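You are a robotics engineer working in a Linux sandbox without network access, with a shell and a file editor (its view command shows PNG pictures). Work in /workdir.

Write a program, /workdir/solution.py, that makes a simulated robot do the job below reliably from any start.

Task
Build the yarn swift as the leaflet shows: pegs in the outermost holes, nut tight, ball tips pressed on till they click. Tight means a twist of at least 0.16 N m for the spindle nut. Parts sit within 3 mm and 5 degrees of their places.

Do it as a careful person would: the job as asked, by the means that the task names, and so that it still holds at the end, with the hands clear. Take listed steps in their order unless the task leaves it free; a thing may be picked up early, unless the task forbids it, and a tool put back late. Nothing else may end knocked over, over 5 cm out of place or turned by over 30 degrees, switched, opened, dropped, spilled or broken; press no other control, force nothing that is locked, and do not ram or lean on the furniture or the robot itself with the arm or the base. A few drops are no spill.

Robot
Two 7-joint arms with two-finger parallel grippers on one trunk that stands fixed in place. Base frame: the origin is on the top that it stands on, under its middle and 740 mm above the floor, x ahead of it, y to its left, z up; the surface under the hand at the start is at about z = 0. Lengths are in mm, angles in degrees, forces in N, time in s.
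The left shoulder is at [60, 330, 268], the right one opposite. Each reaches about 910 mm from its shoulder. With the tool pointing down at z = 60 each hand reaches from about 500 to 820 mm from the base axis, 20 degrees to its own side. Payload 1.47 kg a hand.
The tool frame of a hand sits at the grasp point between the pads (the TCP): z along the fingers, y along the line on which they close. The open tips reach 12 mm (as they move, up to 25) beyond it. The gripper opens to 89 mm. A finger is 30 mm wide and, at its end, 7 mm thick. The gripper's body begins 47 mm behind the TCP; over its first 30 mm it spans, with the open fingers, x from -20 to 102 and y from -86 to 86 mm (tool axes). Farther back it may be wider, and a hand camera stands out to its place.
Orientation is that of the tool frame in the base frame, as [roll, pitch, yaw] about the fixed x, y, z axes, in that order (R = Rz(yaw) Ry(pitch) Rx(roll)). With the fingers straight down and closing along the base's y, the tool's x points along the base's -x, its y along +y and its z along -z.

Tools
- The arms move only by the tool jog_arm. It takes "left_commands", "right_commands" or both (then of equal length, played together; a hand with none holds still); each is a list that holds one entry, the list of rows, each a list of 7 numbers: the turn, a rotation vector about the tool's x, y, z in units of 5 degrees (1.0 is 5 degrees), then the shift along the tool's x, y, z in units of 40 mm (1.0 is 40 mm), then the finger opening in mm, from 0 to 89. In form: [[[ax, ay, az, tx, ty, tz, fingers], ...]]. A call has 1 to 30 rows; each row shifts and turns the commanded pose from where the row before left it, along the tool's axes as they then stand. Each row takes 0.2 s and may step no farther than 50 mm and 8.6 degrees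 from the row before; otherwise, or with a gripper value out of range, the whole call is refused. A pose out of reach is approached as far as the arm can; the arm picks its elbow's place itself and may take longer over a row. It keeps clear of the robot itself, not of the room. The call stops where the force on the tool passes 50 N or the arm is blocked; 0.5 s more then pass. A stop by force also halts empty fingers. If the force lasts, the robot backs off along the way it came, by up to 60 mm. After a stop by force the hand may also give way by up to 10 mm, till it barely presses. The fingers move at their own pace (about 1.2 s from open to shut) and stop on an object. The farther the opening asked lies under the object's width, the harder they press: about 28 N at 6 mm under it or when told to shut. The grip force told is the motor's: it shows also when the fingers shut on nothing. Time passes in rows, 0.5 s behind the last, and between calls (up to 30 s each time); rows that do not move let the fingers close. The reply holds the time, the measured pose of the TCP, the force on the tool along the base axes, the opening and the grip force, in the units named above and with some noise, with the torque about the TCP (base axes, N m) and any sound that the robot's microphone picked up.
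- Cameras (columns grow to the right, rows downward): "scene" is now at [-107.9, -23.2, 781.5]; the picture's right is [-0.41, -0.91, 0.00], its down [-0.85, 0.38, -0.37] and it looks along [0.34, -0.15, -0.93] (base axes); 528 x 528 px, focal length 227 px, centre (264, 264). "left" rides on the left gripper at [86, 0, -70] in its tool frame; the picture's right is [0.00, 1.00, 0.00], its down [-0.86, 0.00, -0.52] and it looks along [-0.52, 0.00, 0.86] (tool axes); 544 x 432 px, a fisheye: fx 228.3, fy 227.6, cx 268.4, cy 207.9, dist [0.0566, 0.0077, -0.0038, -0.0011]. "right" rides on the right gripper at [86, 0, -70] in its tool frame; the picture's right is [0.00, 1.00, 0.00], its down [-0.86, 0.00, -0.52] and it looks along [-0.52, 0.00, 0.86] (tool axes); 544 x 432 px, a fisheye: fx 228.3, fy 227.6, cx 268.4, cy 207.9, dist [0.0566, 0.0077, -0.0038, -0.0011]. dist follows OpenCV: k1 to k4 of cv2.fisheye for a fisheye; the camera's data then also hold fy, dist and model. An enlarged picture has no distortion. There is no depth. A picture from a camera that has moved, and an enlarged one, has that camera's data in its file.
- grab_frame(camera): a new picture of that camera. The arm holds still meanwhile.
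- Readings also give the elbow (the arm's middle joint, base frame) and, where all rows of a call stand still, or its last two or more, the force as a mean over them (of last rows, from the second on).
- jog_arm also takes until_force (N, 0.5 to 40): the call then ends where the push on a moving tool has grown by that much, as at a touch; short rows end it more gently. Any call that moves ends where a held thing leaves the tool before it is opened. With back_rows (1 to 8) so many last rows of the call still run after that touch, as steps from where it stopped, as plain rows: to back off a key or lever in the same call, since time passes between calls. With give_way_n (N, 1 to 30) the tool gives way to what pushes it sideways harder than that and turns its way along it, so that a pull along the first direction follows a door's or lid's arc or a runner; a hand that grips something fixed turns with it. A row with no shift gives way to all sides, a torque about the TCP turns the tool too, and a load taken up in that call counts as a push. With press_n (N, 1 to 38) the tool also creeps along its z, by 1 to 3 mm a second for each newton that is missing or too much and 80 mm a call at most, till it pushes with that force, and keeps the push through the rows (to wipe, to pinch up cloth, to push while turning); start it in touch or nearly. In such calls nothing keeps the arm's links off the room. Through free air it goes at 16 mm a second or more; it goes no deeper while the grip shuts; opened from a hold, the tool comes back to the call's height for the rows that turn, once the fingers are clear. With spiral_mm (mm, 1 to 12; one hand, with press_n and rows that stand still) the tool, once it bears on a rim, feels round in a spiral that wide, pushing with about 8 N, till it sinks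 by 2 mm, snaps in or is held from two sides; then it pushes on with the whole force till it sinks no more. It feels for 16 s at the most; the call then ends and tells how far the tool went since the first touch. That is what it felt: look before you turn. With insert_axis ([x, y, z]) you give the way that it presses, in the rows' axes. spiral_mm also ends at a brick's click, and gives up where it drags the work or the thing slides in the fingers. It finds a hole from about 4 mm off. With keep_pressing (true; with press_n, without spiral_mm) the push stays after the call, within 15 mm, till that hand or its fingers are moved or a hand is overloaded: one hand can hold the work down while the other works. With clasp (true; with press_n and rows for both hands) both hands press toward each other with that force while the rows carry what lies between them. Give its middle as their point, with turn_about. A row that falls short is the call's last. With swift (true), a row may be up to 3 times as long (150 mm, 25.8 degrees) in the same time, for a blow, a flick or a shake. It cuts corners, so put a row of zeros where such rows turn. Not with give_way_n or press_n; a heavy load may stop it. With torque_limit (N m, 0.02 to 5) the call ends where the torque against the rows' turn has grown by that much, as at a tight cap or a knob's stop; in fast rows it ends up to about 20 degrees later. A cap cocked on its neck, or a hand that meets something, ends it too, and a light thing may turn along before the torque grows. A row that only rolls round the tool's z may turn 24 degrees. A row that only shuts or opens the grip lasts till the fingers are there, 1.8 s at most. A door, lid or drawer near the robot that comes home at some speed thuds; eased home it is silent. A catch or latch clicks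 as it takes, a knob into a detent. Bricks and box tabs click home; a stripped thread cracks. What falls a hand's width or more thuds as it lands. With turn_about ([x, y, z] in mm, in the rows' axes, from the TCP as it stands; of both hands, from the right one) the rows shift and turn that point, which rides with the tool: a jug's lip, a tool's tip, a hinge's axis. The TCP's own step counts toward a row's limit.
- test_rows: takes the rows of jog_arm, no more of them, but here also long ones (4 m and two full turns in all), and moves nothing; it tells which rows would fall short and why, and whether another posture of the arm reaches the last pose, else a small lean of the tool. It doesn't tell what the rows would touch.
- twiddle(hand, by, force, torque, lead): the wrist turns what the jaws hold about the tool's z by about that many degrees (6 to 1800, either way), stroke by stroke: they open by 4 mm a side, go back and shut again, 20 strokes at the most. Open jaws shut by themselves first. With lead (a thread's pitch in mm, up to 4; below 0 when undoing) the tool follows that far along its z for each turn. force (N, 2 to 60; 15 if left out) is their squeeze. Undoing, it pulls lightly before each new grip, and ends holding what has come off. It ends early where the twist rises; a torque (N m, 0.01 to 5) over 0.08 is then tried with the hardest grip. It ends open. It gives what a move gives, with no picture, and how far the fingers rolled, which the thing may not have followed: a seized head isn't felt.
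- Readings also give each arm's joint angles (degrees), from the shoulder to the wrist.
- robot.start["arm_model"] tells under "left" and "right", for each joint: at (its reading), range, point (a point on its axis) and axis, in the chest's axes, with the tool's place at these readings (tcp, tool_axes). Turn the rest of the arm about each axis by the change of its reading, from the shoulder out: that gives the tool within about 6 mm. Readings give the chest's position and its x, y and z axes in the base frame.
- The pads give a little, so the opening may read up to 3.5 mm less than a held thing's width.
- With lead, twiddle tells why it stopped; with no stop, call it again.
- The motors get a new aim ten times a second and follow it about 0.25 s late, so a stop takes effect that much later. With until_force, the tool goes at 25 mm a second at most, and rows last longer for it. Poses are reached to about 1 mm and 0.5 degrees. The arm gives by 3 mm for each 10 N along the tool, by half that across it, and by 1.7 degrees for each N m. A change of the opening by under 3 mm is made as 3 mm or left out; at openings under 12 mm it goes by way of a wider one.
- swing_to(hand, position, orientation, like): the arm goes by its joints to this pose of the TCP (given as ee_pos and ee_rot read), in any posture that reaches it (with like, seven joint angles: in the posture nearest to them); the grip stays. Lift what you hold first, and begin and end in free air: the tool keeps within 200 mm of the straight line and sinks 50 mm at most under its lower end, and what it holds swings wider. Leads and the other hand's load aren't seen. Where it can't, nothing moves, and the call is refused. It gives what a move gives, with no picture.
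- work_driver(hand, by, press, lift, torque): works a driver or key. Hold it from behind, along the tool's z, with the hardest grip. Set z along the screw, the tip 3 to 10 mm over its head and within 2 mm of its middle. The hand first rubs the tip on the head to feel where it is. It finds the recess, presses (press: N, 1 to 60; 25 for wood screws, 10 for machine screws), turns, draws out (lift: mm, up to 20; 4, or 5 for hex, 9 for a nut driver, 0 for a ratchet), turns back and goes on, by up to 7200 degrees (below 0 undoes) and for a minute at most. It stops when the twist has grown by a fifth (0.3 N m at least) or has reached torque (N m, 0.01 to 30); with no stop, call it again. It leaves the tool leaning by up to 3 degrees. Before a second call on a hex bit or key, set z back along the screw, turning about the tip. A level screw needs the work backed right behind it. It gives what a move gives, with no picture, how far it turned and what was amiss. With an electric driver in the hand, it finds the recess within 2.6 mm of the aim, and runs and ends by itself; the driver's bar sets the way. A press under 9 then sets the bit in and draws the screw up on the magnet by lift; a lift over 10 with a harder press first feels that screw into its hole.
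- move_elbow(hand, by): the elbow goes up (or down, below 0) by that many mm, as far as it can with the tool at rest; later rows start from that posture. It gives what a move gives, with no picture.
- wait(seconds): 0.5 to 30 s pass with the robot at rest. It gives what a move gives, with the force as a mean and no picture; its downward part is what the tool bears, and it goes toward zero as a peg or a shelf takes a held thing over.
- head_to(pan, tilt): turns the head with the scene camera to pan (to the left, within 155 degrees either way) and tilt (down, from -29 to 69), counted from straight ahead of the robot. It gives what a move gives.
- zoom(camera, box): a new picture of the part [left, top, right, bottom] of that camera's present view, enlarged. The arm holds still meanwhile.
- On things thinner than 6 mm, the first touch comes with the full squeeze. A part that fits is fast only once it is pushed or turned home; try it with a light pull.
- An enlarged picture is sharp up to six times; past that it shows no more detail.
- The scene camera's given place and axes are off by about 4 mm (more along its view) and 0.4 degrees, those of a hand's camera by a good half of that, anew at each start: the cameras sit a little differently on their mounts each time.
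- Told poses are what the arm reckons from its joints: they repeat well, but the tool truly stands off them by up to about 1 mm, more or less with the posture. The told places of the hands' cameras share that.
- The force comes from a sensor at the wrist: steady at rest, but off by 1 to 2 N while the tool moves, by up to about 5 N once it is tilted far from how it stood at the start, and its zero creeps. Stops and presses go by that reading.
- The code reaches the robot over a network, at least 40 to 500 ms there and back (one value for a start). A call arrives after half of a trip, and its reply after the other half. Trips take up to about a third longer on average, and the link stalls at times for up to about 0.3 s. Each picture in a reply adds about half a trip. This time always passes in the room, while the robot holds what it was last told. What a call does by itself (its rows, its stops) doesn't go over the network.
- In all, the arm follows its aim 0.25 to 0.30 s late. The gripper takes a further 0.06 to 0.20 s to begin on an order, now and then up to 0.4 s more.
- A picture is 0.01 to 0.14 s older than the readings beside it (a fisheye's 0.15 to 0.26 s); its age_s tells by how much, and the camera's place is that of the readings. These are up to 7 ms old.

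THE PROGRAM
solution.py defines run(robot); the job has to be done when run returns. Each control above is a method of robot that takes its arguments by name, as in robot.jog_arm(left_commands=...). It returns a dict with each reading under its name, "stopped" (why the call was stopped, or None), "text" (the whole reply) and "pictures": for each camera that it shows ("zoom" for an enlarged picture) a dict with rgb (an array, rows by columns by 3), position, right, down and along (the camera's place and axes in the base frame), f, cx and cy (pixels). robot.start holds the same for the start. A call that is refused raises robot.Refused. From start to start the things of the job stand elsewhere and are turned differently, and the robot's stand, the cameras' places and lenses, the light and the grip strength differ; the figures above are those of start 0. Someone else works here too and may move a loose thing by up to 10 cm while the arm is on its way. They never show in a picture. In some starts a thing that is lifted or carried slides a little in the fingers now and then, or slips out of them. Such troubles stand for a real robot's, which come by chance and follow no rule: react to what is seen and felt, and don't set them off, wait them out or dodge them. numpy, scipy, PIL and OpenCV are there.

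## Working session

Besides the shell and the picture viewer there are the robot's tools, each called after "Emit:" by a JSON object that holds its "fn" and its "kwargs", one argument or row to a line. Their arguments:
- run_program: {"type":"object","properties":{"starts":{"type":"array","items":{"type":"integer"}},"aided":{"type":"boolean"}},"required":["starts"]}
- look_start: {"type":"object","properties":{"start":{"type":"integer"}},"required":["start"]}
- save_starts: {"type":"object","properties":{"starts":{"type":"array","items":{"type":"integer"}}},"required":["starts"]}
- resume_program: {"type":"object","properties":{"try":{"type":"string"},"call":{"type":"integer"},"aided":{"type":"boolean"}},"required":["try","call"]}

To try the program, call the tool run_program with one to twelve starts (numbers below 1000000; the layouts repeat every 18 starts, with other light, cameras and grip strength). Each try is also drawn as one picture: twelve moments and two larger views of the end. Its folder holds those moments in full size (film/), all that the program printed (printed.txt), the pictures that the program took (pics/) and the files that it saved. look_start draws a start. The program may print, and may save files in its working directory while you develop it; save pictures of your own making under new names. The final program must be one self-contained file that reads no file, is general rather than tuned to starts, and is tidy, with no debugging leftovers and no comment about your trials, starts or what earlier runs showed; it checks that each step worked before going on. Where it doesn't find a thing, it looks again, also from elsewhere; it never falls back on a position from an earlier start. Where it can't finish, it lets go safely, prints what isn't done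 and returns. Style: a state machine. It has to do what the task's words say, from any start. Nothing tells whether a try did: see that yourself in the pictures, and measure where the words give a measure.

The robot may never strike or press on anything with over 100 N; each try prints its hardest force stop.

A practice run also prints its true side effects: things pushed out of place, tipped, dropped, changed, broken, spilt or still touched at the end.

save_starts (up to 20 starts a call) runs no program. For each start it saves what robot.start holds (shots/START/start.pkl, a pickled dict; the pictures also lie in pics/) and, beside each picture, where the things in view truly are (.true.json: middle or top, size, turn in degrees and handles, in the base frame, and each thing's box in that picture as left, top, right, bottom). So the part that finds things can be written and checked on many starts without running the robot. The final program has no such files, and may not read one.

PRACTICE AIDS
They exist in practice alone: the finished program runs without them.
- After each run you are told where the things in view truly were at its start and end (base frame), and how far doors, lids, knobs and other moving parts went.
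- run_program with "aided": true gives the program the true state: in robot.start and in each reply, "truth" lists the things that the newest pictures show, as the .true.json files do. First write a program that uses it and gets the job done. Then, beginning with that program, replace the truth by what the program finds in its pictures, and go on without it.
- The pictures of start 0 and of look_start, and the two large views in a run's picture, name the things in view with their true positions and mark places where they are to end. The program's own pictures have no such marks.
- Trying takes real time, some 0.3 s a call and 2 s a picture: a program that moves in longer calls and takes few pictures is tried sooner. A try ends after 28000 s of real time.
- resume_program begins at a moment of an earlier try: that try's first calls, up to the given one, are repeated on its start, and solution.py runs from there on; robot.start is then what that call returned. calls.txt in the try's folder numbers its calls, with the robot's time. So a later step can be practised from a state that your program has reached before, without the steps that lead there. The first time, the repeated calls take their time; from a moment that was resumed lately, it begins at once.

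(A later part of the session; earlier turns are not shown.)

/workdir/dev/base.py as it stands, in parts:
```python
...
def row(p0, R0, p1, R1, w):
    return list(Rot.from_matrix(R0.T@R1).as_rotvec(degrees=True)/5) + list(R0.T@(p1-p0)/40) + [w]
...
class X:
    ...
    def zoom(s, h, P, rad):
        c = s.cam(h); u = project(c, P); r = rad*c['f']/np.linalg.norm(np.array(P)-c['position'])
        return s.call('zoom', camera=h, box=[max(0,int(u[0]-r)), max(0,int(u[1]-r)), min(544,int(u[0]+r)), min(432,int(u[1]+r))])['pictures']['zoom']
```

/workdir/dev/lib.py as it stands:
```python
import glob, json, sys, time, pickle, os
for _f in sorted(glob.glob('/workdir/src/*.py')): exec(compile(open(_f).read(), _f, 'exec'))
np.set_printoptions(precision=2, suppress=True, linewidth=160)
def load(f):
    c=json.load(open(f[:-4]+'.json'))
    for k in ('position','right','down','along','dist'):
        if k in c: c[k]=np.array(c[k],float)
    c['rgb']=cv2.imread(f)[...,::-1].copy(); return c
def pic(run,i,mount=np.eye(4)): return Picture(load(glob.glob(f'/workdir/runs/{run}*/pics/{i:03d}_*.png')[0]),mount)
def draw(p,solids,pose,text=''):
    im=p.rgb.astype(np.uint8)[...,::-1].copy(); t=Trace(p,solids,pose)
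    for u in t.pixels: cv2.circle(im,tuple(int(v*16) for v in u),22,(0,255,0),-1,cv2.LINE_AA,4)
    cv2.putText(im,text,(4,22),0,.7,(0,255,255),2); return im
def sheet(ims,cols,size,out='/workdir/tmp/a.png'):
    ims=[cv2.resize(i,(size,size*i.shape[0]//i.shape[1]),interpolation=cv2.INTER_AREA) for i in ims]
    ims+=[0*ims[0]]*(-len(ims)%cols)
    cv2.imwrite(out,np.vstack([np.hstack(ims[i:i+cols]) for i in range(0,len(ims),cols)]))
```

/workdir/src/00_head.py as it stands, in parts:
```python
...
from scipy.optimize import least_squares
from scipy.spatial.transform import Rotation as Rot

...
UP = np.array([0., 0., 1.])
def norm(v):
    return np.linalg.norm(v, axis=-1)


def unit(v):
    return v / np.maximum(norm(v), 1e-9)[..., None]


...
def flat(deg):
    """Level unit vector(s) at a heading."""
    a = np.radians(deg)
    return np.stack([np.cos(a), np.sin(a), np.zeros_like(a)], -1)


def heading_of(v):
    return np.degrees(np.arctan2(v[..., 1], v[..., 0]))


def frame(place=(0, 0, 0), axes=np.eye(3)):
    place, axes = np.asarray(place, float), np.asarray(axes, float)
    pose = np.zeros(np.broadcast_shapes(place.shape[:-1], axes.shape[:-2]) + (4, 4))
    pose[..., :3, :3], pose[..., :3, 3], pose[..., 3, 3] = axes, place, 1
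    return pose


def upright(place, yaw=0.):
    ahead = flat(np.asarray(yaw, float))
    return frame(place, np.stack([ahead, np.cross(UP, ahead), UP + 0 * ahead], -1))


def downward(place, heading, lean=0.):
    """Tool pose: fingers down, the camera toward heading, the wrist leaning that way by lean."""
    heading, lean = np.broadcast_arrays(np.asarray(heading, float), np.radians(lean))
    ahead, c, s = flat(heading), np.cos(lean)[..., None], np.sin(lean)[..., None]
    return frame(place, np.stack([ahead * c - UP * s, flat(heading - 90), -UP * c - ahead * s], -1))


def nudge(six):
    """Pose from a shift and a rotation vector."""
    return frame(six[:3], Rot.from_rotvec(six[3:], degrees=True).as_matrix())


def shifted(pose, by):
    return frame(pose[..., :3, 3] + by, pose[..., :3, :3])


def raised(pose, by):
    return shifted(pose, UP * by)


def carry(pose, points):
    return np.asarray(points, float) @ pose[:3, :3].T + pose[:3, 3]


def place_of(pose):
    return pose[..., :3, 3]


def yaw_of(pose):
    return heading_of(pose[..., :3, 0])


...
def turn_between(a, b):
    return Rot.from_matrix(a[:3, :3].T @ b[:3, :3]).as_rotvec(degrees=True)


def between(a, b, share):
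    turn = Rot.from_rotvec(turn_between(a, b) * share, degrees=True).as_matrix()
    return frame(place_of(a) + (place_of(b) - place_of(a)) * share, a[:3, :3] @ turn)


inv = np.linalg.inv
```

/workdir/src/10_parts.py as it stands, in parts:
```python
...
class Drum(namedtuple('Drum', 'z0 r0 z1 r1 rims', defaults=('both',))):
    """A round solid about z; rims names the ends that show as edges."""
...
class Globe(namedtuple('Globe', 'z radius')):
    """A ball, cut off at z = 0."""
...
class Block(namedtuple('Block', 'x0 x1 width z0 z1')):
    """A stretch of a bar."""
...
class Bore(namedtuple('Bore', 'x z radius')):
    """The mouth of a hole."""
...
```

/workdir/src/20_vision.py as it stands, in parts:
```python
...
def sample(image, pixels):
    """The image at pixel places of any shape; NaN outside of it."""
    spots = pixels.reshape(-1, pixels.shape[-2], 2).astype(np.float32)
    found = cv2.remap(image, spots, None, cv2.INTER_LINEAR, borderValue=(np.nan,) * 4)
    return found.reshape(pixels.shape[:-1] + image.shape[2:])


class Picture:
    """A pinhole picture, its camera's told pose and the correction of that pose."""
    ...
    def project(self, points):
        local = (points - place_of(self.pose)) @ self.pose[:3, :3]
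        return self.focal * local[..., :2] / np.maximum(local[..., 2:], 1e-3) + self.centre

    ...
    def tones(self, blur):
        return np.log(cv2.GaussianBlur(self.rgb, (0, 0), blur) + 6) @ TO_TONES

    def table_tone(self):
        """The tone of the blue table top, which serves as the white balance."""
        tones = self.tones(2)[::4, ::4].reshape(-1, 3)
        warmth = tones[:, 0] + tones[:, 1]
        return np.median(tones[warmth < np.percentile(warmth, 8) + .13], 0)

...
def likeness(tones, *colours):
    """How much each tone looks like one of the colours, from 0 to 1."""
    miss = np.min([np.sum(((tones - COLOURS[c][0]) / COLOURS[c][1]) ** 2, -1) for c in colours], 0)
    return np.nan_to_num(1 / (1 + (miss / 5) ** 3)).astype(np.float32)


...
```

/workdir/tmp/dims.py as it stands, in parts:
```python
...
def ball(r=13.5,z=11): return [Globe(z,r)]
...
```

View /workdir/tmp/a.png

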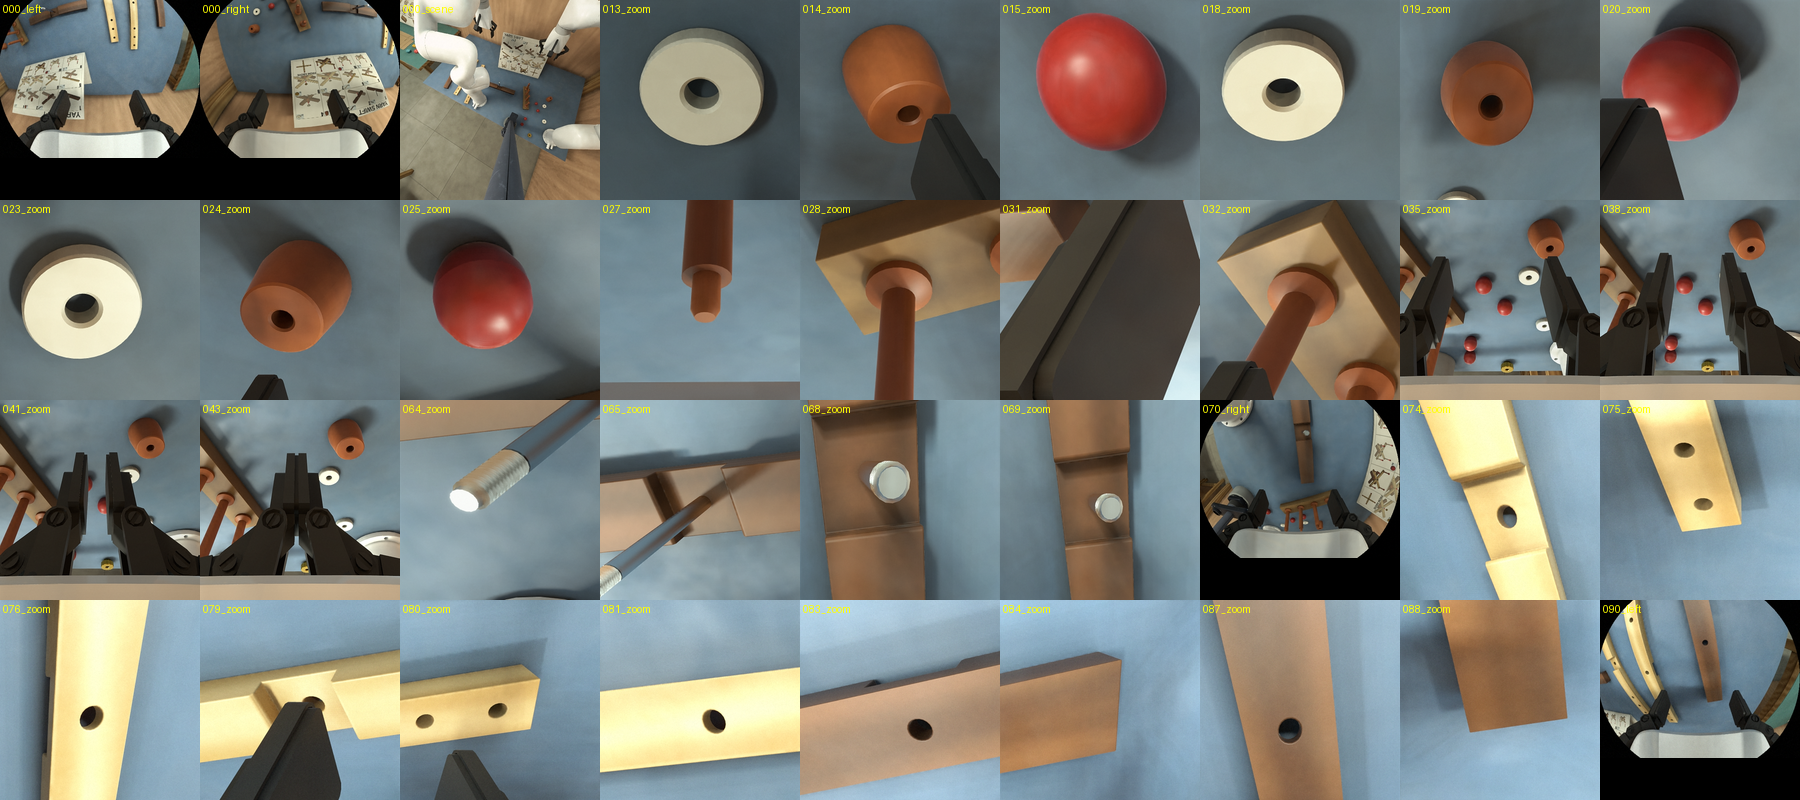

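View /workdir/tmp/b.png

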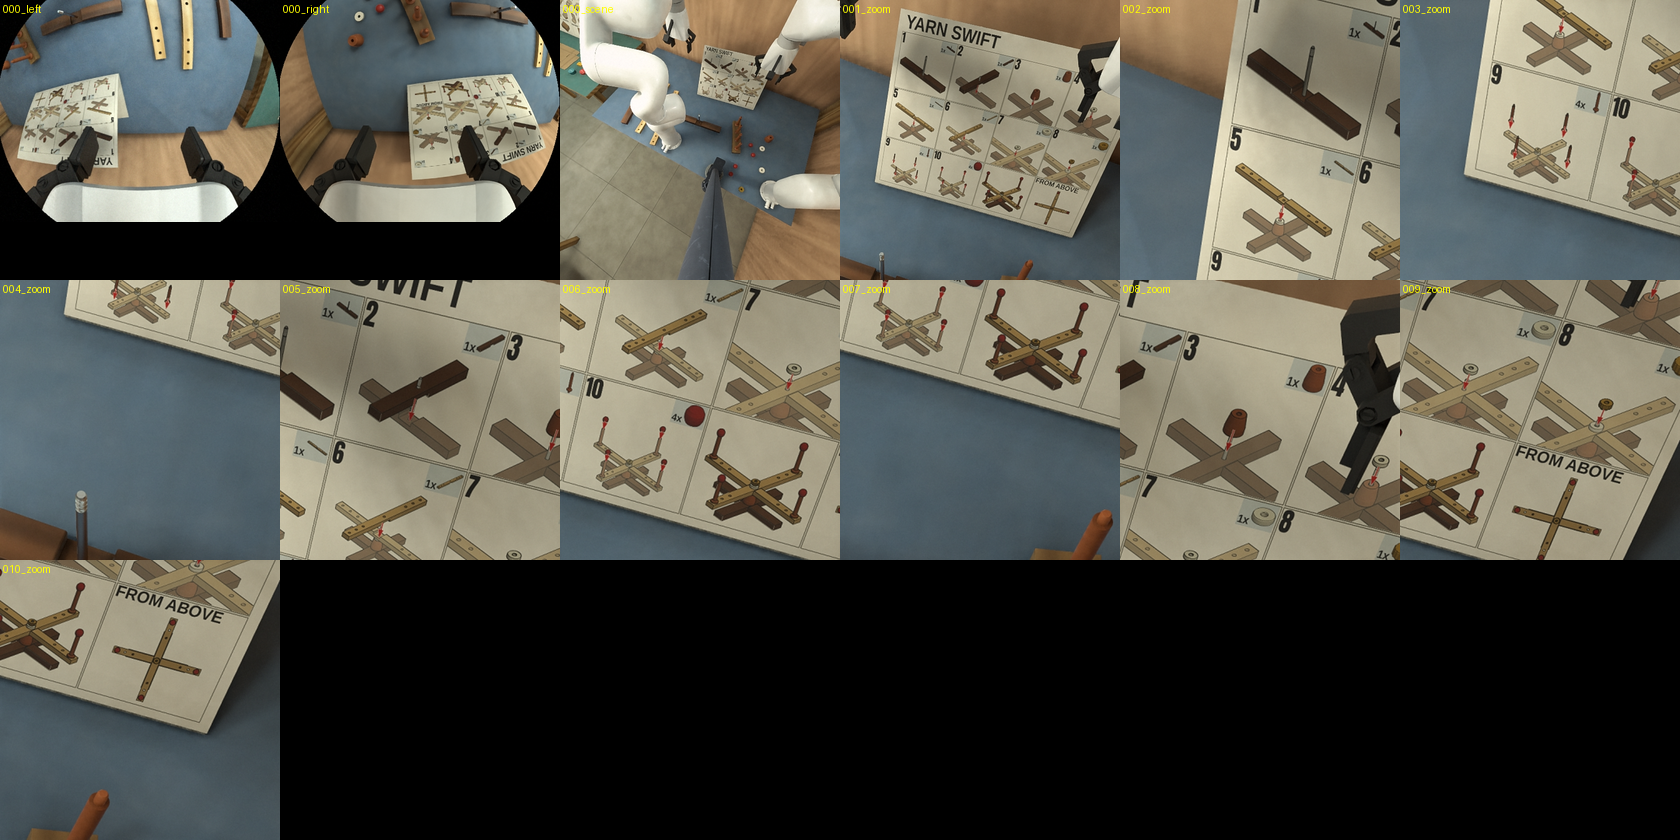

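```bash
cd /workdir && cat >> src/10_parts.py <<'EOF'


def bar(length, width, height, notch_up):
    if not notch_up:
        return [Block(-length / 2, length / 2, width, 0, height), Bore(0, height, 5.15)]
    notch = width / 2 + .5
    return [Block(-length / 2, -notch, width, 0, height), Block(notch, length / 2, width, 0, height),
            Block(-notch, notch, width, 0, height / 2), Bore(0, height / 2, 5.15)]


def bored(radius, top_radius, height, chamfer):
    return [Drum(0, radius, height - chamfer, top_radius),
            Drum(height - chamfer, top_radius, height, top_radius - chamfer, 'top'),
            Bore(0, height, 5.5), Bore(0, height - 1, 4.5)]


SPINDLE_TOP = 115.
SPINDLE = [Drum(95, 4.09, SPINDLE_TOP - 1.5, 4.09, 'none'), Drum(SPINDLE_TOP - 1.5, 4.09, SPINDLE_TOP, 3.05, 'top')]
PEG_TOP, PEG_STEM, PEG_RADIUS = 101.5, 16., 200.
RACK_PLACES = (-84., -28., 28., 84.)

# The room that a thing takes: length, width, lowest and highest z. A round thing has no length.
Kind = namedtuple('Kind', 'patch length width bottom top solids')
KINDS = {
    'base': Kind('foot', 300, 40, 0, 22, bar(300, 40, 22, True)[:3]),
    'foot': Kind('foot', 300, 40, 0, 22, bar(300, 40, 22, False)),
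    'lower arm': Kind('arm', 440, 34, 0, 18, bar(440, 34, 18, True)),
    'upper arm': Kind('arm', 440, 34, 0, 18, bar(440, 34, 18, False)),
    'spacer': Kind('spacer', 0, 45, 0, 40, bored(22.6, 17.6, 40, 1.5)),
    'washer': Kind('washer', 0, 33, 0, 7, bored(16.3, 16.3, 7, .7)),
    'nut': Kind('nut', 0, 27, 0, 14, bored(13, 13, 14, 1)),
    'ball': Kind('ball', 0, 28, 0, 24, [Globe(10, 13.9)]),
    'peg': Kind(None, 0, 14, -PEG_STEM, PEG_TOP,
                [Drum(0, 14.2, 3.8, 14.2), Drum(6, 7, 91.3, 7, 'top'), Drum(91.3, 4, PEG_TOP - 2, 4, 'none'),
                 Drum(PEG_TOP - 2, 4, PEG_TOP, 2.9, 'top')]),
    'rack': Kind('rack', 232, 50, 0, 22, None),
    'leaflet': Kind('leaflet', 430, 10, 0, 263, None),
}


class Part:
    def __init__(self, name, pose):
        self.name, self.pose, self.fitted = name, pose, False

    @property
    def kind(self):
        return KINDS[self.name]
EOF
cat > src/30_arms.py <<'EOF'


# ---------------------------------------------------------------- the arms

class Trouble(Exception):
    """A step did not go as it should."""


class Chain:
    """One arm's joints, built from the model that the robot gives."""

    def __init__(self, model, chest):
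        self.at = np.array(model['at'])
        self.limits = np.array(model['range'])
        self.points = np.array(model['point']) + chest
        self.axes = unit(np.array(model['axis']))
        self.tcp = np.array(model['tcp']) + chest
        self.tool = Rot.from_matrix(np.array(model['tool_axes']).T).as_matrix()
        self.shoulder = self.points[0]
        points, axes, tool = (v[0] for v in self.forward(np.zeros((1, 7))))
        self.signs = np.sign([axes[0, 2], axes[4, 2], axes[6, 2]])
        self.upper, self.fore = points[3] - points[1], points[4] - points[3]
        self.wrist = place_of(tool) - points[4]

    def forward(self, q):
        """Joint points, joint axes and tool poses for rows of joint angles."""
        turn, shift = np.tile(np.eye(3), (len(q), 1, 1)), np.zeros((len(q), 3))
        points, axes = [], []
        for j in range(7):
            points.append(turn @ self.points[j] + shift)
            axes.append(turn @ self.axes[j])
            step = Rot.from_rotvec(np.outer(q[:, j] - self.at[j], self.axes[j]), degrees=True)
            turn = turn @ step.as_matrix()
            shift = points[-1] - turn @ self.points[j]
        return np.stack(points, 1), np.stack(axes, 1), frame(turn @ self.tcp + shift, turn @ self.tool)

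    def inverse(self, poses):
        """Joint angles with the elbow upright for tool poses, and which of them are in reach."""
        poses = np.reshape(poses, (-1, 4, 4))
        z = poses[:, :3, 2]
        upper, fore = norm(self.upper), norm(self.fore)
        hub = place_of(poses) - self.wrist[2] * z - self.shoulder
        out = unit(hub * [1, 1, 0])
        side = unit(out - z * dot(out, z)[:, None])
        for _ in range(8):
            wrist = hub + self.wrist[0] * side
            ahead, span = np.sign(dot(wrist, out)), np.maximum(norm(wrist), 1.)
            azimuth = heading_of(wrist * ahead[:, None])
            rise = np.arctan2(norm(wrist[:, :2]) * ahead, wrist[:, 2])
            a, b = (np.arccos(np.clip((m * m + span ** 2 - n * n) / (2 * m * span), -1, 1))
                    for m, n in ((upper, fore), (fore, upper)))
            pitch = rise + b - math.atan2(self.fore[0], self.fore[2])
            axis = flat(azimuth) * np.sin(pitch)[:, None] + UP * np.cos(pitch)[:, None]
            normal = flat(azimuth + 90)
            hinge = np.cross(axis, z)
            hinge = unit(hinge * np.sign(dot(hinge, normal))[:, None] + 1e-3 * normal)
            before, side = side, unit(np.cross(z, hinge))

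        def angle(start, end, about):
            return np.degrees(np.arctan2(dot(np.cross(start, end), about), dot(start, end)))

        shoulder = np.degrees(rise - a - math.atan2(self.upper[0], self.upper[2]))
        q = np.stack([azimuth * self.signs[0], shoulder, 0 * azimuth, np.degrees(pitch) - shoulder,
                      angle(normal, hinge, axis) * self.signs[1], angle(axis, z, hinge),
                      angle(side, poses[:, :3, 0], z) * self.signs[2]], 1)
        ok = (span < upper + fore - 12) & (span > 90) & (norm(side - before) < .01)
        ok &= np.all((q > self.limits[:, 0] + 4) & (q < self.limits[:, 1] - 4), 1)
        return q, ok


def tip_reach(opening):
    """How far the fingertips stand beyond the TCP."""
    return float(np.interp(opening, (22, 32, 45, 60, 75, 89), (25, 24.7, 23.5, 20.9, 17, 12)))


class Hand:
    """An arm with its gripper and camera. aim is the pose that the motors were last given."""

    def __init__(self, robot, name, readings):
        self.robot, self.name, self.readings = robot, name, readings
        self.chain = Chain(robot.start['arm_model'][name], np.array(robot.start['chest position']))
        lens = robot.start['pictures'][name]
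        self.eye = inv(self.pose) @ Picture(lens).told
        self.lens = np.array([[lens['f'], 0, lens['cx']], [0, lens['fy'], lens['cy']], [0, 0, 1]])
        self.distortion, self.picture_size = np.array(lens['dist'], float), lens['rgb'].shape[1::-1]
        self.mount, self.calibrated = np.eye(4), False
        self.aim, self.opening = self.pose, min(self.width, 89.)
        self.load, self.load_pose = None, None

    def reading(self, what):
        return np.array(self.readings[f'{self.name}_{what}'], float)

    @property
    def pose(self):
        return frame(self.reading('ee_pos'), Rot.from_euler('xyz', self.reading('ee_rot'), degrees=True).as_matrix())

    @property
    def joints(self):
        return self.reading('joint angles')

    @property
    def width(self):
        return float(self.reading('width'))

    def call(self, control, **arguments):
        try:
            reply = getattr(self.robot, control)(**arguments)
        except self.robot.Refused as refusal:
            raise Trouble(f'{control} was refused: {refusal}') from refusal
        self.readings.update({key: value for key, value in reply.items() if key != 'pictures'})
        return reply

    def jog(self, poses, **options):
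        """One row to each of the poses. Tells why the call stopped early, if it did."""
        rows = [[*(turn_between(a, b) / 5), *(place_of(inv(a) @ b) / 40), self.opening]
                for a, b in zip([self.aim, *poses], poses)]
        stopped = self.call('jog_arm', **{f'{self.name}_commands': [np.array(rows).tolist()]}, **options)['stopped']
        if stopped:
            way = unit(place_of(poses[-1]) - place_of(self.aim))
            self.aim = shifted(self.aim, way * dot(way, place_of(self.pose) - place_of(self.aim)))
        else:
            self.aim = poses[-1]
        if norm(place_of(self.aim) - place_of(self.pose)) > 8:
            self.aim = self.pose
            return stopped or 'fell short'
        return stopped

    def glide(self, goal, step=30., **options):
        """Moves in a straight line, by step mm a row. Tells why it stopped early, if it did."""
        count = math.ceil(max(norm(place_of(goal) - place_of(self.aim)) / step,
                              norm(turn_between(self.aim, goal)) / min(step / 2, 7), 1e-3))
        poses = [between(self.aim, goal, (k + 1) / count) for k in range(count)]
        for first in range(0, count, 30):
            stopped = self.jog(poses[first:first + 30], **options)
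            if stopped:
                return stopped
        return None

    def move(self, goal, step=30., **options):
        stopped = self.glide(goal, step, **options)
        if stopped:
            raise Trouble(f'the {self.name} hand was stopped: {stopped}')

    def home_in(self, goal, tolerance=.3):
        """Comes down on a pose, again and again with the miss taken out, as the joints have play."""
        aim = goal
        for _ in range(4):
            self.move(raised(aim, 8))
            self.jog([raised(aim, 4), aim])
            miss = place_of(goal) - place_of(self.pose)
            if norm(miss[:2]) < tolerance:
                break
            aim = shifted(aim, miss)

    def swing(self, goal, joints):
        angles = Rot.from_matrix(goal[:3, :3]).as_euler('xyz', degrees=True)
        stopped = self.call('swing_to', hand=self.name, position=place_of(goal).tolist(),
                            orientation=angles.tolist(), like=joints.tolist())['stopped']
        self.aim = self.pose if stopped else goal
        if stopped:
            raise Trouble(f'the {self.name} arm was stopped: {stopped}')

    def set_fingers(self, opening):
        self.opening = float(np.clip(opening, 0, 89))
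        for _ in range(3):
            before = self.width
            self.jog([self.aim] * 2)
            if abs(self.width - self.opening) < 2 or abs(self.width - before) < .5 or self.reading('finger_force') > 15:
                break

    def look(self, point, radius):
        """An enlarged picture of what lies within radius of a point."""
        local = carry(inv(self.pose @ self.eye), point)
        middle = cv2.fisheye.distortPoints(local[None, None, :2] / max(local[2], 1.), self.lens, self.distortion)[0, 0]
        half = int(np.clip(self.lens[0, 0] * radius / norm(local), 36, 140))
        corner = np.clip(middle - half, 0, np.array(self.picture_size) - 2 * half).astype(int)
        box = [*corner.tolist(), *(corner + 2 * half).tolist()]
        return Picture(self.call('zoom', camera=self.name, box=box)['pictures']['zoom'], self.mount)
EOF
python3 - <<'EOF'
s=open('/workdir/src/00_head.py').read()
s=s.replace('''def unit(v):''','''def dot(a, b):
    return np.sum(a * b, -1)


def unit(v):''')
open('/workdir/src/00_head.py','w').write(s)
EOF
cat > src/40_room.py <<'EOF'


# ---------------------------------------------------------------- keeping clear of things

# A box about a pose; radius rounds its upright edges outward and pad all of them.
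Obstacle = namedtuple('Obstacle', 'pose half radius pad', defaults=(0., 0.))
TABLE_NEAR, TABLE_FAR, WALL_GAP = -45., 750., 85.
LEAFLET_SLANT, LEAFLET_LEAN = 305., 30.


def post(x, y, radius, bottom, top):
    return Obstacle(frame((x, y, (bottom + top) / 2)), (0, 0, (top - bottom) / 2), radius)


MAST = [post(0, 0, 52, 0, 98), Obstacle(nudge([-72, 0, 450, 0, -4.6, 0]), (0, 0, 380), 34.)]


def obstacles_of(name, pose):
    kind = KINDS[name]
    if name == 'leaflet':
        sheet = pose @ nudge([0, 0, 0, -LEAFLET_LEAN, 0, 0]) @ frame((0, 0, LEAFLET_SLANT / 2))
        return [Obstacle(sheet, (kind.length / 2, 2, LEAFLET_SLANT / 2)),
                Obstacle(pose @ frame((0, 230, kind.top / 2)), (kind.length / 2, 80, kind.top / 2))]
    middle, half = pose @ frame((0, 0, (kind.bottom + kind.top) / 2)), (kind.top - kind.bottom) / 2
    if not kind.length:
        return [Obstacle(middle, (0, 0, half), kind.width / 2)]
    found = [Obstacle(middle, (kind.length / 2, kind.width / 2, half))]
    if name == 'base':
        found.append(Obstacle(pose @ frame((0, 0, SPINDLE_TOP / 2)), (0, 0, SPINDLE_TOP / 2), 4.))
    return found


def gaps(obstacles, balls):
    """The least distance between the obstacles and each row of balls (x, y, z, radius)."""
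    centres = balls[..., :3].reshape(-1, 3).T
    least = np.full(centres.shape[1], 999.)
    for o in obstacles:
        x, y, z = abs(o.pose[:3, :3].T @ (centres - place_of(o.pose)[:, None])) - np.reshape(o.half, (3, 1))
        side = np.sqrt(np.maximum(x, 0) ** 2 + np.maximum(y, 0) ** 2) + np.minimum(np.maximum(x, y), 0) - o.radius
        gap = np.sqrt(np.maximum(side, 0) ** 2 + np.maximum(z, 0) ** 2) + np.minimum(np.maximum(side, z), 0)
        least = np.minimum(least, gap - o.pad)
    return (least.reshape(balls.shape[:-1]) - balls[..., 3]).min(-1)


def placed(poses, balls):
    """Balls given in a frame, at each of that frame's poses."""
    centres = balls[:, :3] @ np.swapaxes(poses[..., :3, :3], -1, -2) + place_of(poses)[..., None, :]
    return np.concatenate([centres, np.broadcast_to(balls[:, 3:], centres.shape[:-1] + (1,))], -1)


def part_balls(name):
    kind = KINDS[name]
    if kind.length:
        end = (kind.length - kind.width) / 2 + 4
        return np.array([(x, 0, kind.top / 2, kind.width / 2) for x in np.linspace(-end, end, int(end / 10))])
    heights = np.arange(kind.bottom + 7, kind.top, 14) if name == 'peg' else [kind.top / 2]
    return np.array([(0, 0, z, kind.width / 2) for z in heights])


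def gripper_balls(opening):
    pad, tip, knuckle = opening / 2, tip_reach(opening), 33 + .43 * opening
    half = [(x, pad + 3.5, tip - 4, 4) for x in (-11, 0, 11)]
    half += [(x, pad + 6, tip - back, 6.5) for x in (-9, 9) for back in (15, 27)]
    half += [(0, pad + 16, -14, 15), (0, knuckle, -34, 16), (0, 28, -64, 20), (0, 16, -112, 34), (-34, 8, -92, 20)]
    middle = [(0, 0, -66, 19), (50, 0, -80, 18), (86, 0, -72, 20), (0, 0, -160, 44)]
    return np.array(half + [(x, -y, z, r) for x, y, z, r in half] + middle)


def arm_balls(chain, q):
    """Balls along the upper arm and along the rest of the arm, and the tool's poses."""
    points, axes, tool = chain.forward(q)
    shoulder, top, elbow, wrist, hub = (points[:, j] for j in (1, 2, 3, 4, 6))
    fore = unit(axes[:, 4] * np.sign(dot(axes[:, 4], wrist - elbow))[:, None])

    def stack(*balls):
        return np.stack([np.c_[centre, np.full(len(q), radius)] for centre, radius in balls], 1)

    upper = stack((shoulder, 68), *((shoulder + (top - shoulder) * share, 62) for share in (.25, .5, .75)))
    rest = stack((elbow, 80), *((wrist - fore * back, 56) for back in (280, 210, 140, 70)), (wrist, 60),
                 (hub, 44), (hub - tool[:, :3, 2] * 50, 48), (hub - tool[:, :3, 2] * 97, 56))
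    return upper, rest, tool


class Room:
    """What stands where, and ways for the arms between it."""
    MARGIN = 25.

    def __init__(self, hands):
        self.hands, self.parts = hands, []
        self.table_sides = None

    def named(self, *names):
        return [part for part in self.parts if part.name in names]

    def walls(self):
        return [Obstacle(frame((0, self.table_sides[0] - WALL_GAP - 500, 0)), (2000, 500, 2000)),
                Obstacle(frame((TABLE_FAR + WALL_GAP + 500, 0, 0)), (500, 2000, 2000))]

    def columns(self):
        return [post(*hand.chain.shoulder[:2], 64, 0, 290) for hand in self.hands]

    def obstacles(self, hand, without=()):
        """Everything that a hand's arm has to keep clear of, but the table."""
        found = self.walls() + MAST + self.columns()
        for other in self.hands:
            if other is not hand:
                upper, rest, tool = arm_balls(other.chain, other.joints[None])
                balls = np.vstack([upper[0], rest[0], placed(tool[0], gripper_balls(other.opening)[-8:])])
                found += [Obstacle(frame(ball[:3]), (0, 0, 0), 0., ball[3] + 15) for ball in balls]
        return found + [o for part in self.parts if part is not hand.load and part not in without
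                        for o in obstacles_of(part.name, part.pose)]

    def clearance(self, hand, q, obstacles, tool_balls):
        """How far the arm, with these balls at its tool, keeps from the obstacles and from itself."""
        upper, rest, tool = arm_balls(hand.chain, q)
        carried = placed(tool, tool_balls)
        apart = norm(carried[:, :, None, :3] - upper[:, None, :, :3]) - carried[:, :, None, 3] - upper[:, None, :, 3]
        return np.minimum.reduce([gaps(obstacles, np.hstack([rest, carried])), apart.min((1, 2)),
                                  gaps(self.walls(), upper) + self.MARGIN])

    def route(self, hand, start, goal, obstacles, tool_balls):
        """Joint angles to swing through, one after the other, from start to goal; or None."""
        obstacles = obstacles + [Obstacle(frame((0, 0, -500)), (2000, 2000, 500))]
        ends = hand.chain.forward(np.stack([start, goal]))[2]
        vias = [raised(end, by) for end in ends for by in (40, 90, 150, 220)]
        foot = hand.chain.shoulder * [1, 1, 0]
        for share in (0, .5, 1):
            pose = hand.chain.forward((start + (goal - start) * share)[None])[2][0]
            out = unit(place_of(pose) * [1, 1, 0] - foot)
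            vias += [frame(foot + out * radius + UP * z, pose[:3, :3])
                     for radius in (240, 340, 440) for z in (200, 290, 380)]
        q, ok = hand.chain.inverse(np.array(vias))
        q = q[ok]
        nodes = np.vstack([start, goal, q[self.clearance(hand, q, obstacles, tool_balls) > self.MARGIN]])
        allowed = np.minimum(self.clearance(hand, nodes, obstacles, tool_balls) - 3, self.MARGIN)
        cost = norm((nodes[:, None] - nodes) * [1, 1, 1, .7, .3, .3, .3]) + 25
        clear = set()
        while True:
            before = dijkstra(cost, indices=0, return_predecessors=True)[1]
            if before[1] < 0:
                return None
            path = [1]
            while path[0]:
                path.insert(0, before[path[0]])
            for a, b in set(zip(path, path[1:])) - clear:
                shares = np.linspace(0, 1, 6 + int(abs(nodes[b] - nodes[a]).max() / 2))
                line = nodes[a] + shares[:, None] * (nodes[b] - nodes[a])
                gone = np.r_[0, np.cumsum(norm(np.diff(place_of(hand.chain.forward(line)[2]), axis=0)))]
                needed = np.minimum(np.minimum(allowed[a] + .1 * gone, allowed[b] + .1 * (gone[-1] - gone)), self.MARGIN)
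                if np.any(self.clearance(hand, line, obstacles, tool_balls) < needed):
                    cost[a, b] = cost[b, a] = 0
                    break
                clear.add((a, b))
            else:
                return nodes[path[1:]]

    def travel(self, hand, goal):
        """Swings a hand, with what it holds, to a pose in free air."""
        q, ok = hand.chain.inverse(goal)
        balls = gripper_balls(hand.width)
        if hand.load:
            balls = np.vstack([balls, placed(hand.load_pose, part_balls(hand.load.name))])
        path = self.route(hand, hand.joints, q[0], self.obstacles(hand), balls) if ok[0] else None
        if path is None:
            raise Trouble(f'the {hand.name} hand has no free way to {place_of(goal).round()}')
        stops = []
        for a, b in zip([hand.joints, *path], path):
            count = 1 + int(abs(b - a)[0] / 75)
            stops += [a + (b - a) * (k + 1) / count for k in range(count)]
        for joints in stops[:-1]:
            hand.swing(hand.chain.forward(joints[None])[2][0], joints)
        hand.swing(goal, stops[-1])
EOF
sed -i 's/^from scipy.spatial.transform/from scipy.sparse.csgraph import dijkstra\nfrom scipy.spatial.transform/' src/00_head.py
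cat > tmp/edge.py <<'EOF'
exec(open('dev/lib.py').read())
def table_sides(pictures):
    ys = np.arange(-1300., 1300, 10)
    ground = np.stack(np.meshgrid(np.arange(0., 700, 10), ys, [0.]), -1)[:, :, 0]
    blue = np.max([likeness(sample(p.tones(.8), p.project(ground)) - p.table_tone(), 'table') for p in pictures], 0)
    rows = ys[np.sum(blue > .6, 1) >= 8]
    return rows.min(), rows.max()
out={}
for st in range(18):
    d=glob.glob(f'runs/0[01][09]_start{st}')[0]
    fs=sorted(glob.glob(d+'/pics/*zoom.png'))[:3]
    ps=[Picture(load(f)) for f in fs]; sc=Picture(load(d+'/pics/000_scene.png'))
    s=pickle.load(open(f'shots/{st}/start.pkl','rb'))
    out[st]=table_sides(ps+[sc])
    print(st,table_sides([sc]),table_sides(ps),s['left_ee_pos'],s['right_ee_pos'],s['head pan, tilt'],np.array(s['left_joint angles']).round(),np.array(s['right_joint angles']).round())
pickle.dump(out,open('tmp/sides.pkl','wb'))
EOF
python3 tmp/edge.py | sed 's/np.float64//g; s/  */ /g'
```

```text
0 ((-920.0), (650.0)) ((-910.0), (470.0)) [383.7, -78.1, 305.8] [68.3, -730.5, 339.9] [-24.0, 68.2] [ 47. 8. 5. 94. -1. 78. -128.] [-88. -15. -1. 114. -0. 81. 92.]
1 ((-400.0), (760.0)) ((-410.0), (980.0)) [283.2, 441.2, 305.5] [384.9, 71.6, 349.4] [33.7, 66.6] [-50. -49. 15. 142. 12. 86. 140.] [ 48. 8. 4. 87. -0. 85. -129.]
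2 ((-1020.0), (380.0)) ((-1010.0), (370.0)) [389.3, -40.4, 306.4] [344.3, -372.8, 370.3] [-32.2, 63.7] [ 44. 3. 5. 100. -0. 77. -132.] [-88. -61. 39. 122. 35. 109. 126.]
3 ((-410.0), (980.0)) ((-420.0), (970.0)) [405.6, 496.8, 331.3] [391.2, 18.8, 376.8] [29.8, 66.2] [-50. -20. 20. 119. 7. 80. 148.] [ 42. 1. 5. 91. -0. 88. -133.]
4 ((-1010.0), (390.0)) ((-1010.0), (380.0)) [391.2, -21.5, 392.6] [68.4, -730.5, 358.8] [-37.1, 64.4] [ 35. 2. 12. 87. -1. 91. -133.] [-87. -15. -1. 111. -0. 84. 92.]
5 ((-410.0), (840.0)) ((-410.0), (970.0)) [292.0, 452.4, 328.0] [462.1, 18.5, 304.3] [34.7, 66.0] [-50. -45. 14. 136. 10. 88. 140.] [ 30. 11. 12. 92. -2. 78. -138.]
6 ((-870.0), (380.0)) ((-1010.0), (380.0)) [462.2, -23.1, 355.7] [68.4, -730.4, 330.6] [-31.5, 64.3] [ 34. 12. 8. 81. -2. 87. -138.] [-80. -16. -8. 116. -2. 79. 93.]
7 ((-1020.0), (390.0)) ((-1020.0), (380.0)) [385.1, -75.0, 384.0] [68.6, -730.6, 354.0] [-33.2, 67.2] [ 41. 10. 12. 79. -2. 91. -127.] [-86. -15. -3. 112. -1. 83. 92.]
8 ((-410.0), (990.0)) ((-410.0), (980.0)) [404.9, 496.7, 336.7] [392.3, 7.3, 376.6] [28.6, 63.9] [-44. -19. 15. 118. 5. 81. 150.] [ 41. -0. 4. 93. 0. 87. -134.]
9 ((-430.0), (930.0)) ((-410.0), (980.0)) [292.4, 446.8, 400.2] [384.9, 71.1, 324.0] [33.0, 63.2] [-50. -41. 13. 122. 9. 98. 141.] [ 46. 7. 6. 92. -1. 80. -128.]
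10 ((-520.0), (880.0)) ((-510.0), (880.0)) [370.6, 367.5, 331.3] [462.6, -11.7, 377.5] [22.8, 66.9] [-38. -36. 22. 129. 13. 85. 159.] [ 26. 8. 14. 82. -2. 89. -140.]
11 ((-420.0), (960.0)) ((-420.0), (980.0)) [338.6, 420.1, 370.6] [316.1, 51.4, 388.0] [30.9, 67.3] [-51. -39. 21. 124. 13. 92. 146.] [ 51. -2. 5. 93. 0. 89. -124.]
12 ((-900.0), (480.0)) ((-910.0), (480.0)) [389.2, -39.9, 320.1] [68.1, -730.4, 368.1] [-25.1, 65.6] [ 43. 3. 5. 98. -0. 79. -132.] [-86. -15. -2. 109. -0. 86. 92.]
13 ((-450.0), (950.0)) ((-460.0), (930.0)) [374.2, 340.8, 333.6] [462.1, 29.8, 321.9] [26.2, 67.1] [-32. -35. 21. 128. 12. 85. 165.] [ 35. 12. 8. 86. -2. 81. -137.]
14 ((-430.0), (960.0)) ((-410.0), (980.0)) [350.6, 427.1, 396.3] [317.6, 41.4, 390.8] [32.9, 64.4] [-103. -58. 40. 114. 36. 112. 117.] [ 51. -4. 4. 94. 0. 89. -125.]
15 ((-1020.0), (380.0)) ((-1010.0), (380.0)) [318.5, -35.0, 376.6] [68.1, -730.0, 388.3] [-33.6, 65.1] [ 48. -6. 6. 99. 0. 87. -126.] [-86. -14. -3. 105. -1. 89. 92.]
16 ((-900.0), (490.0)) ((-910.0), (480.0)) [389.2, -41.4, 308.9] [68.1, -730.2, 296.4] [-21.8, 67.7] [ 44. 3. 4. 100. -0. 77. -131.] [-80. -15. -8. 121. -2. 74. 93.]
17 ((-470.0), (930.0)) ((-460.0), (920.0)) [439.6, 433.6, 338.2] [462.2, -16.7, 324.9] [28.2, 68.8] [-51. -20. 30. 116. 10. 82. 156.] [ 27. 6. 12. 94. -1. 80. -141.]
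```

```bash
cd /workdir && cat > src/50_plan.py <<'EOF'


# ---------------------------------------------------------------- planning

HOVER, FINGER_PLAY = 70., 14.
ARM_LEVEL = 69.
QUARTERS = (0, 90, 180, 270)

# A step of the leaflet: the part and its place in the frame of the base foot.
Step = namedtuple('Step', 'name place')
STEPS = [
    Step('base', np.eye(4)),
    Step('foot', upright((0, 0, 0), 90)),
    Step('spacer', frame((0, 0, 22))),
    Step('washer', frame((0, 0, 62))),
    Step('lower arm', frame((0, 0, ARM_LEVEL))),
    Step('upper arm', upright((0, 0, ARM_LEVEL), 90)),
    Step('washer', frame((0, 0, ARM_LEVEL + 18))),
    Step('nut', frame((0, 0, ARM_LEVEL + 25))),
    *(Step('peg', frame(flat(yaw) * PEG_RADIUS + UP * (ARM_LEVEL + 18))) for yaw in QUARTERS),
    *(Step('ball', frame(flat(yaw) * PEG_RADIUS + UP * (ARM_LEVEL + 18 + 91.3))) for yaw in QUARTERS),
]

# The width between the fingers, the height of the hold, how low the tips may go, and the leans.
Grip = namedtuple('Grip', 'width height floor leans')
GRIPS = {
    'base': Grip(40, 12, 3, (0,)),
    'foot': Grip(40, 12, 2.5, (0,)),
    'lower arm': Grip(34, 10, 2, (0,)),
    'upper arm': Grip(34, 10, 2, (0,)),
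    'spacer': Grip(38, 32, 27, (0,)),
    'washer': Grip(32.6, 4, 1.3, (0, 7, -7)),
    'nut': Grip(26, 7, 2, (0,)),
    'peg': Grip(14, 62, 45, (0, 15, -15)),
    'ball': Grip(27.8, 10, 1.5, (0, 12, -12)),
}
# Where along a bar the hand takes it, the heading of its camera there, and how much worse that is.
BAR_HOLDS = {
    'base': ((68, 0, 0), (95, 0, 2), (125, 0, 4), (130, 180, 5)),
    'foot': ((68, 0, 0),),
    'lower arm': ((44, 180, 0), (44, 0, 3)),
    'upper arm': ((44, 180, 0), (44, 0, 3)),
}

# hold is the tool's pose in the part's frame; pick and put are the tool's poses in the room.
Move = namedtuple('Move', 'score hand hold pick put')


def holds_of(name):
    """Tool poses in a part's frame, each with its drawback."""
    width, height, floor, leans = GRIPS[name]
    found = []
    for offset, heading, drawback in BAR_HOLDS.get(name, ((0, 0, 0),)):
        for lean in leans:
            a = math.radians(lean)
            beyond = (height - floor - 15 * abs(math.sin(a))) / math.cos(a)
            pose = downward((offset, 0, height), heading, lean) @ frame((0, 0, beyond - tip_reach(width)))
            found.append((pose, drawback + abs(lean) * .7))
    return found


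def turns_of(name):
    return upright((0, 0, 0), np.arange(0., 360, 180 if KINDS[name].length else 15))


def rise_over(name, target):
    """How far over its place a part is brought before it is lowered."""
    if name in ('base', 'peg', 'ball') or target[2, 3] < 1 and name != 'foot':
        return 45.
    return SPINDLE_TOP + 25 - target[2, 3]


def ease(room, hand, poses, rise, obstacles, opening):
    """How well a hand can work at each pose and above it: a score and the joint angles."""
    q, ok = hand.chain.inverse(np.concatenate([poses, raised(poses, rise)]))
    gap = np.full(len(q), -1.)
    if ok.any():
        gap[ok] = room.clearance(hand, q[ok], obstacles, gripper_balls(opening))
    gap = gap.reshape(2, -1).min(0)
    q = q[:len(poses)]
    score = np.minimum(gap, 20) - np.maximum(abs(q[:, 6]) - 60, 0) / 20 - np.maximum(40 - q[:, 3], 0) / 5
    return np.where(gap > 2, score, -np.inf), q


def moves_for(room, hand, part, target):
    """Ways for one hand to bring a part to a target pose, the best first."""
    obstacles = room.obstacles(hand, without=[part])
    opening, turns = GRIPS[part.name].width + FINGER_PLAY, turns_of(part.name)
    below = [p for p in room.parts if p.fitted and norm(place_of(p.pose)[:2] - place_of(target)[:2]) < 10]
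    beside = room.obstacles(hand, without=[part] + below)
    found = []
    for hold, drawback in holds_of(part.name):
        picks, puts = part.pose @ turns @ hold, target @ turns @ hold
        pick_scores, pick_q = ease(room, hand, picks, HOVER, obstacles, opening)
        if pick_scores.max() == -np.inf:
            continue
        put_scores, put_q = ease(room, hand, puts, rise_over(part.name, target), beside, opening)
        scores = pick_scores[:, None] + put_scores - abs(pick_q[:, None, 6] - put_q[:, 6]) / 40 - drawback
        if part.name == 'base':
            scores[np.cos(np.radians(yaw_of(picks)[:, None] - yaw_of(puts))) < -.01] = -np.inf
        for i, j in zip(*np.unravel_index(np.argsort(-scores, None)[:4], scores.shape)):
            if scores[i, j] > -np.inf:
                found.append(Move(scores[i, j], hand, hold, picks[i], puts[j]))
    return sorted(found, key=lambda move: -move.score)


def can_carry(room, part, move, target):
    """Whether a free way leads from where a part is lifted to where it is lowered."""
    ends = np.stack([raised(move.pick, HOVER), raised(move.put, rise_over(part.name, target))])
    q = move.hand.chain.inverse(ends)[0]
    balls = np.vstack([gripper_balls(GRIPS[part.name].width), placed(inv(move.hold), part_balls(part.name))])
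    obstacles = room.obstacles(move.hand, without=[part])
    return (room.clearance(move.hand, q, obstacles, balls).min() > 1
            and room.route(move.hand, q[0], q[1], obstacles, balls) is not None)


def best_move(room, hand, parts, target):
    """The best way for a hand to bring one of the parts to the target: the part and the move."""
    options = [(part, move) for part in parts for move in moves_for(room, hand, part, target)]
    options.sort(key=lambda option: -option[1].score)
    return next((option for option in options[:8] if can_carry(room, *option, target)), None)


def rank_sites(room, hand):
    """Poses for the base foot around where it lies, by the room that they leave the swift and the hand."""
    base, = room.named('base')
    grid = np.stack(np.meshgrid(np.arange(-120., 201, 12), np.arange(-200., 201, 12), np.arange(-84., 85, 7)), -1).reshape(-1, 3)
    sites = upright(place_of(base.pose) + grid * [1, 1, 0], yaw_of(base.pose) + grid[:, 2])
    fixed = room.walls() + MAST + room.columns()
    lying = fixed + [o for p in room.parts if p is not base for o in obstacles_of(p.name, p.pose)]
    standing = fixed + [o for p in room.named('leaflet', 'rack') for o in obstacles_of(p.name, p.pose)]
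    standing += [post(*place_of(p.pose)[:2], 60 if p.kind.length else 30, 0, 200)
                 for p in room.named('lower arm', 'upper arm', 'washer', 'nut', 'peg', 'ball')]

    def cross(radii, z, radius):
        return np.array([(*(flat(yaw) * r)[:2], z, radius) for yaw in QUARTERS for r in radii])

    ends = placed(sites, cross([PEG_RADIUS], 0, 0))[..., :2]
    spans = norm(ends - hand.chain.shoulder[:2])
    score = np.minimum.reduce([(spans.min(1) - 130) * .6, 620 - spans.max(1),
                               ends[..., 1].min(1) - room.table_sides[0], room.table_sides[1] - ends[..., 1].max(1)])
    for obstacles, balls in ((lying, cross(range(30, 140, 26), 11, 22)),
                             (standing, np.vstack([cross(range(80, 210, 25), 78, 19), cross([PEG_RADIUS], 170, 25)]))):
        open_ = score > 0
        score[open_] = np.minimum(score[open_], gaps(obstacles, placed(sites[open_], balls)))
    score = np.minimum(score, 45) - norm(grid[:, :2]) / 40 - abs(grid[:, 2]) / 40 - 999 * (score < 5)
    while score.max() > -100:
        best = score.argmax()
        yield sites[best], score[best]
        score[norm((grid - grid[best]) * [1, 1, 2]) < 35] = -999
EOF
cat >> dev/lib.py <<'EOF'
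class FakeRobot:
    class Refused(Exception): pass
    def __init__(s,st): s.start=pickle.load(open(f'/workdir/shots/{st}/start.pkl','rb'))
def fake_room(st):
    r=FakeRobot(st); rd={k:v for k,v in r.start.items() if k!='pictures'}
    hands=[Hand(r,n,rd) for n in('left','right')]; room=Room(hands)
    room.table_sides=pickle.load(open('/workdir/tmp/sides.pkl','rb'))[st]
    L=pickle.load(open('/workdir/tmp/layouts.pkl','rb'))[st]
    for k,v in L.items():
        v=sorted(v,key=lambda p:p[1,3]); names={'foot':['base','foot'],'arm':['lower arm','upper arm']}.get(k,[k]*4)
        room.parts+=[Part(n,p) for n,p in zip(names,v)]
    room.parts+=[Part('peg',L['rack'][0]@frame((x,0,22))) for x in RACK_PLACES]
    return room
def topview(room,extra=(),text=''):
    im=np.full((300,620,3),255,np.uint8); y0=room.table_sides[1]+60
    def px(p): return (int((y0-p[1])*.4),int((650-p[0])*.4))
    def box(o,c):
        h=np.array(o.half,float)
        if h[0]==0: cv2.circle(im,px(place_of(o.pose)),int(o.radius*.4),c,1)
        else: cv2.polylines(im,[cv2.convexHull(np.array([px(carry(o.pose,h*[a,b,d])) for a in(-1,1) for b in(-1,1) for d in(-1,1)]))],True,c,1)
    for o in room.walls()+MAST+room.columns(): box(o,(0,0,0))
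    for p in room.parts:
        for o in obstacles_of(p.name,p.pose): box(o,(0,0,200) if p.name=='ball' else (150,80,0))
    for n,p in extra:
        for o in obstacles_of(n,p): box(o,(0,160,0))
    cv2.putText(im,text,(4,18),0,.55,(0,0,0),1); return im
EOF
cat > tmp/site.py <<'EOF'
exec(open('dev/lib.py').read())
ims=[]
for st in range(18):
    room=fake_room(st); t=time.time(); base=room.named('base')[0]
    hand=min(room.hands,key=lambda h:norm(h.chain.shoulder-place_of(base.pose)))
    r=next(rank_sites(room,hand),None)
    ims.append(topview(room,[(s.name,r[0]@s.place) for s in STEPS] if r else [],f'{st} {r[1] if r else -1:.0f} {time.time()-t:.1f}s'))
sheet(ims,3,620)
EOF
python3 tmp/site.py
```

```text
(no output)
```

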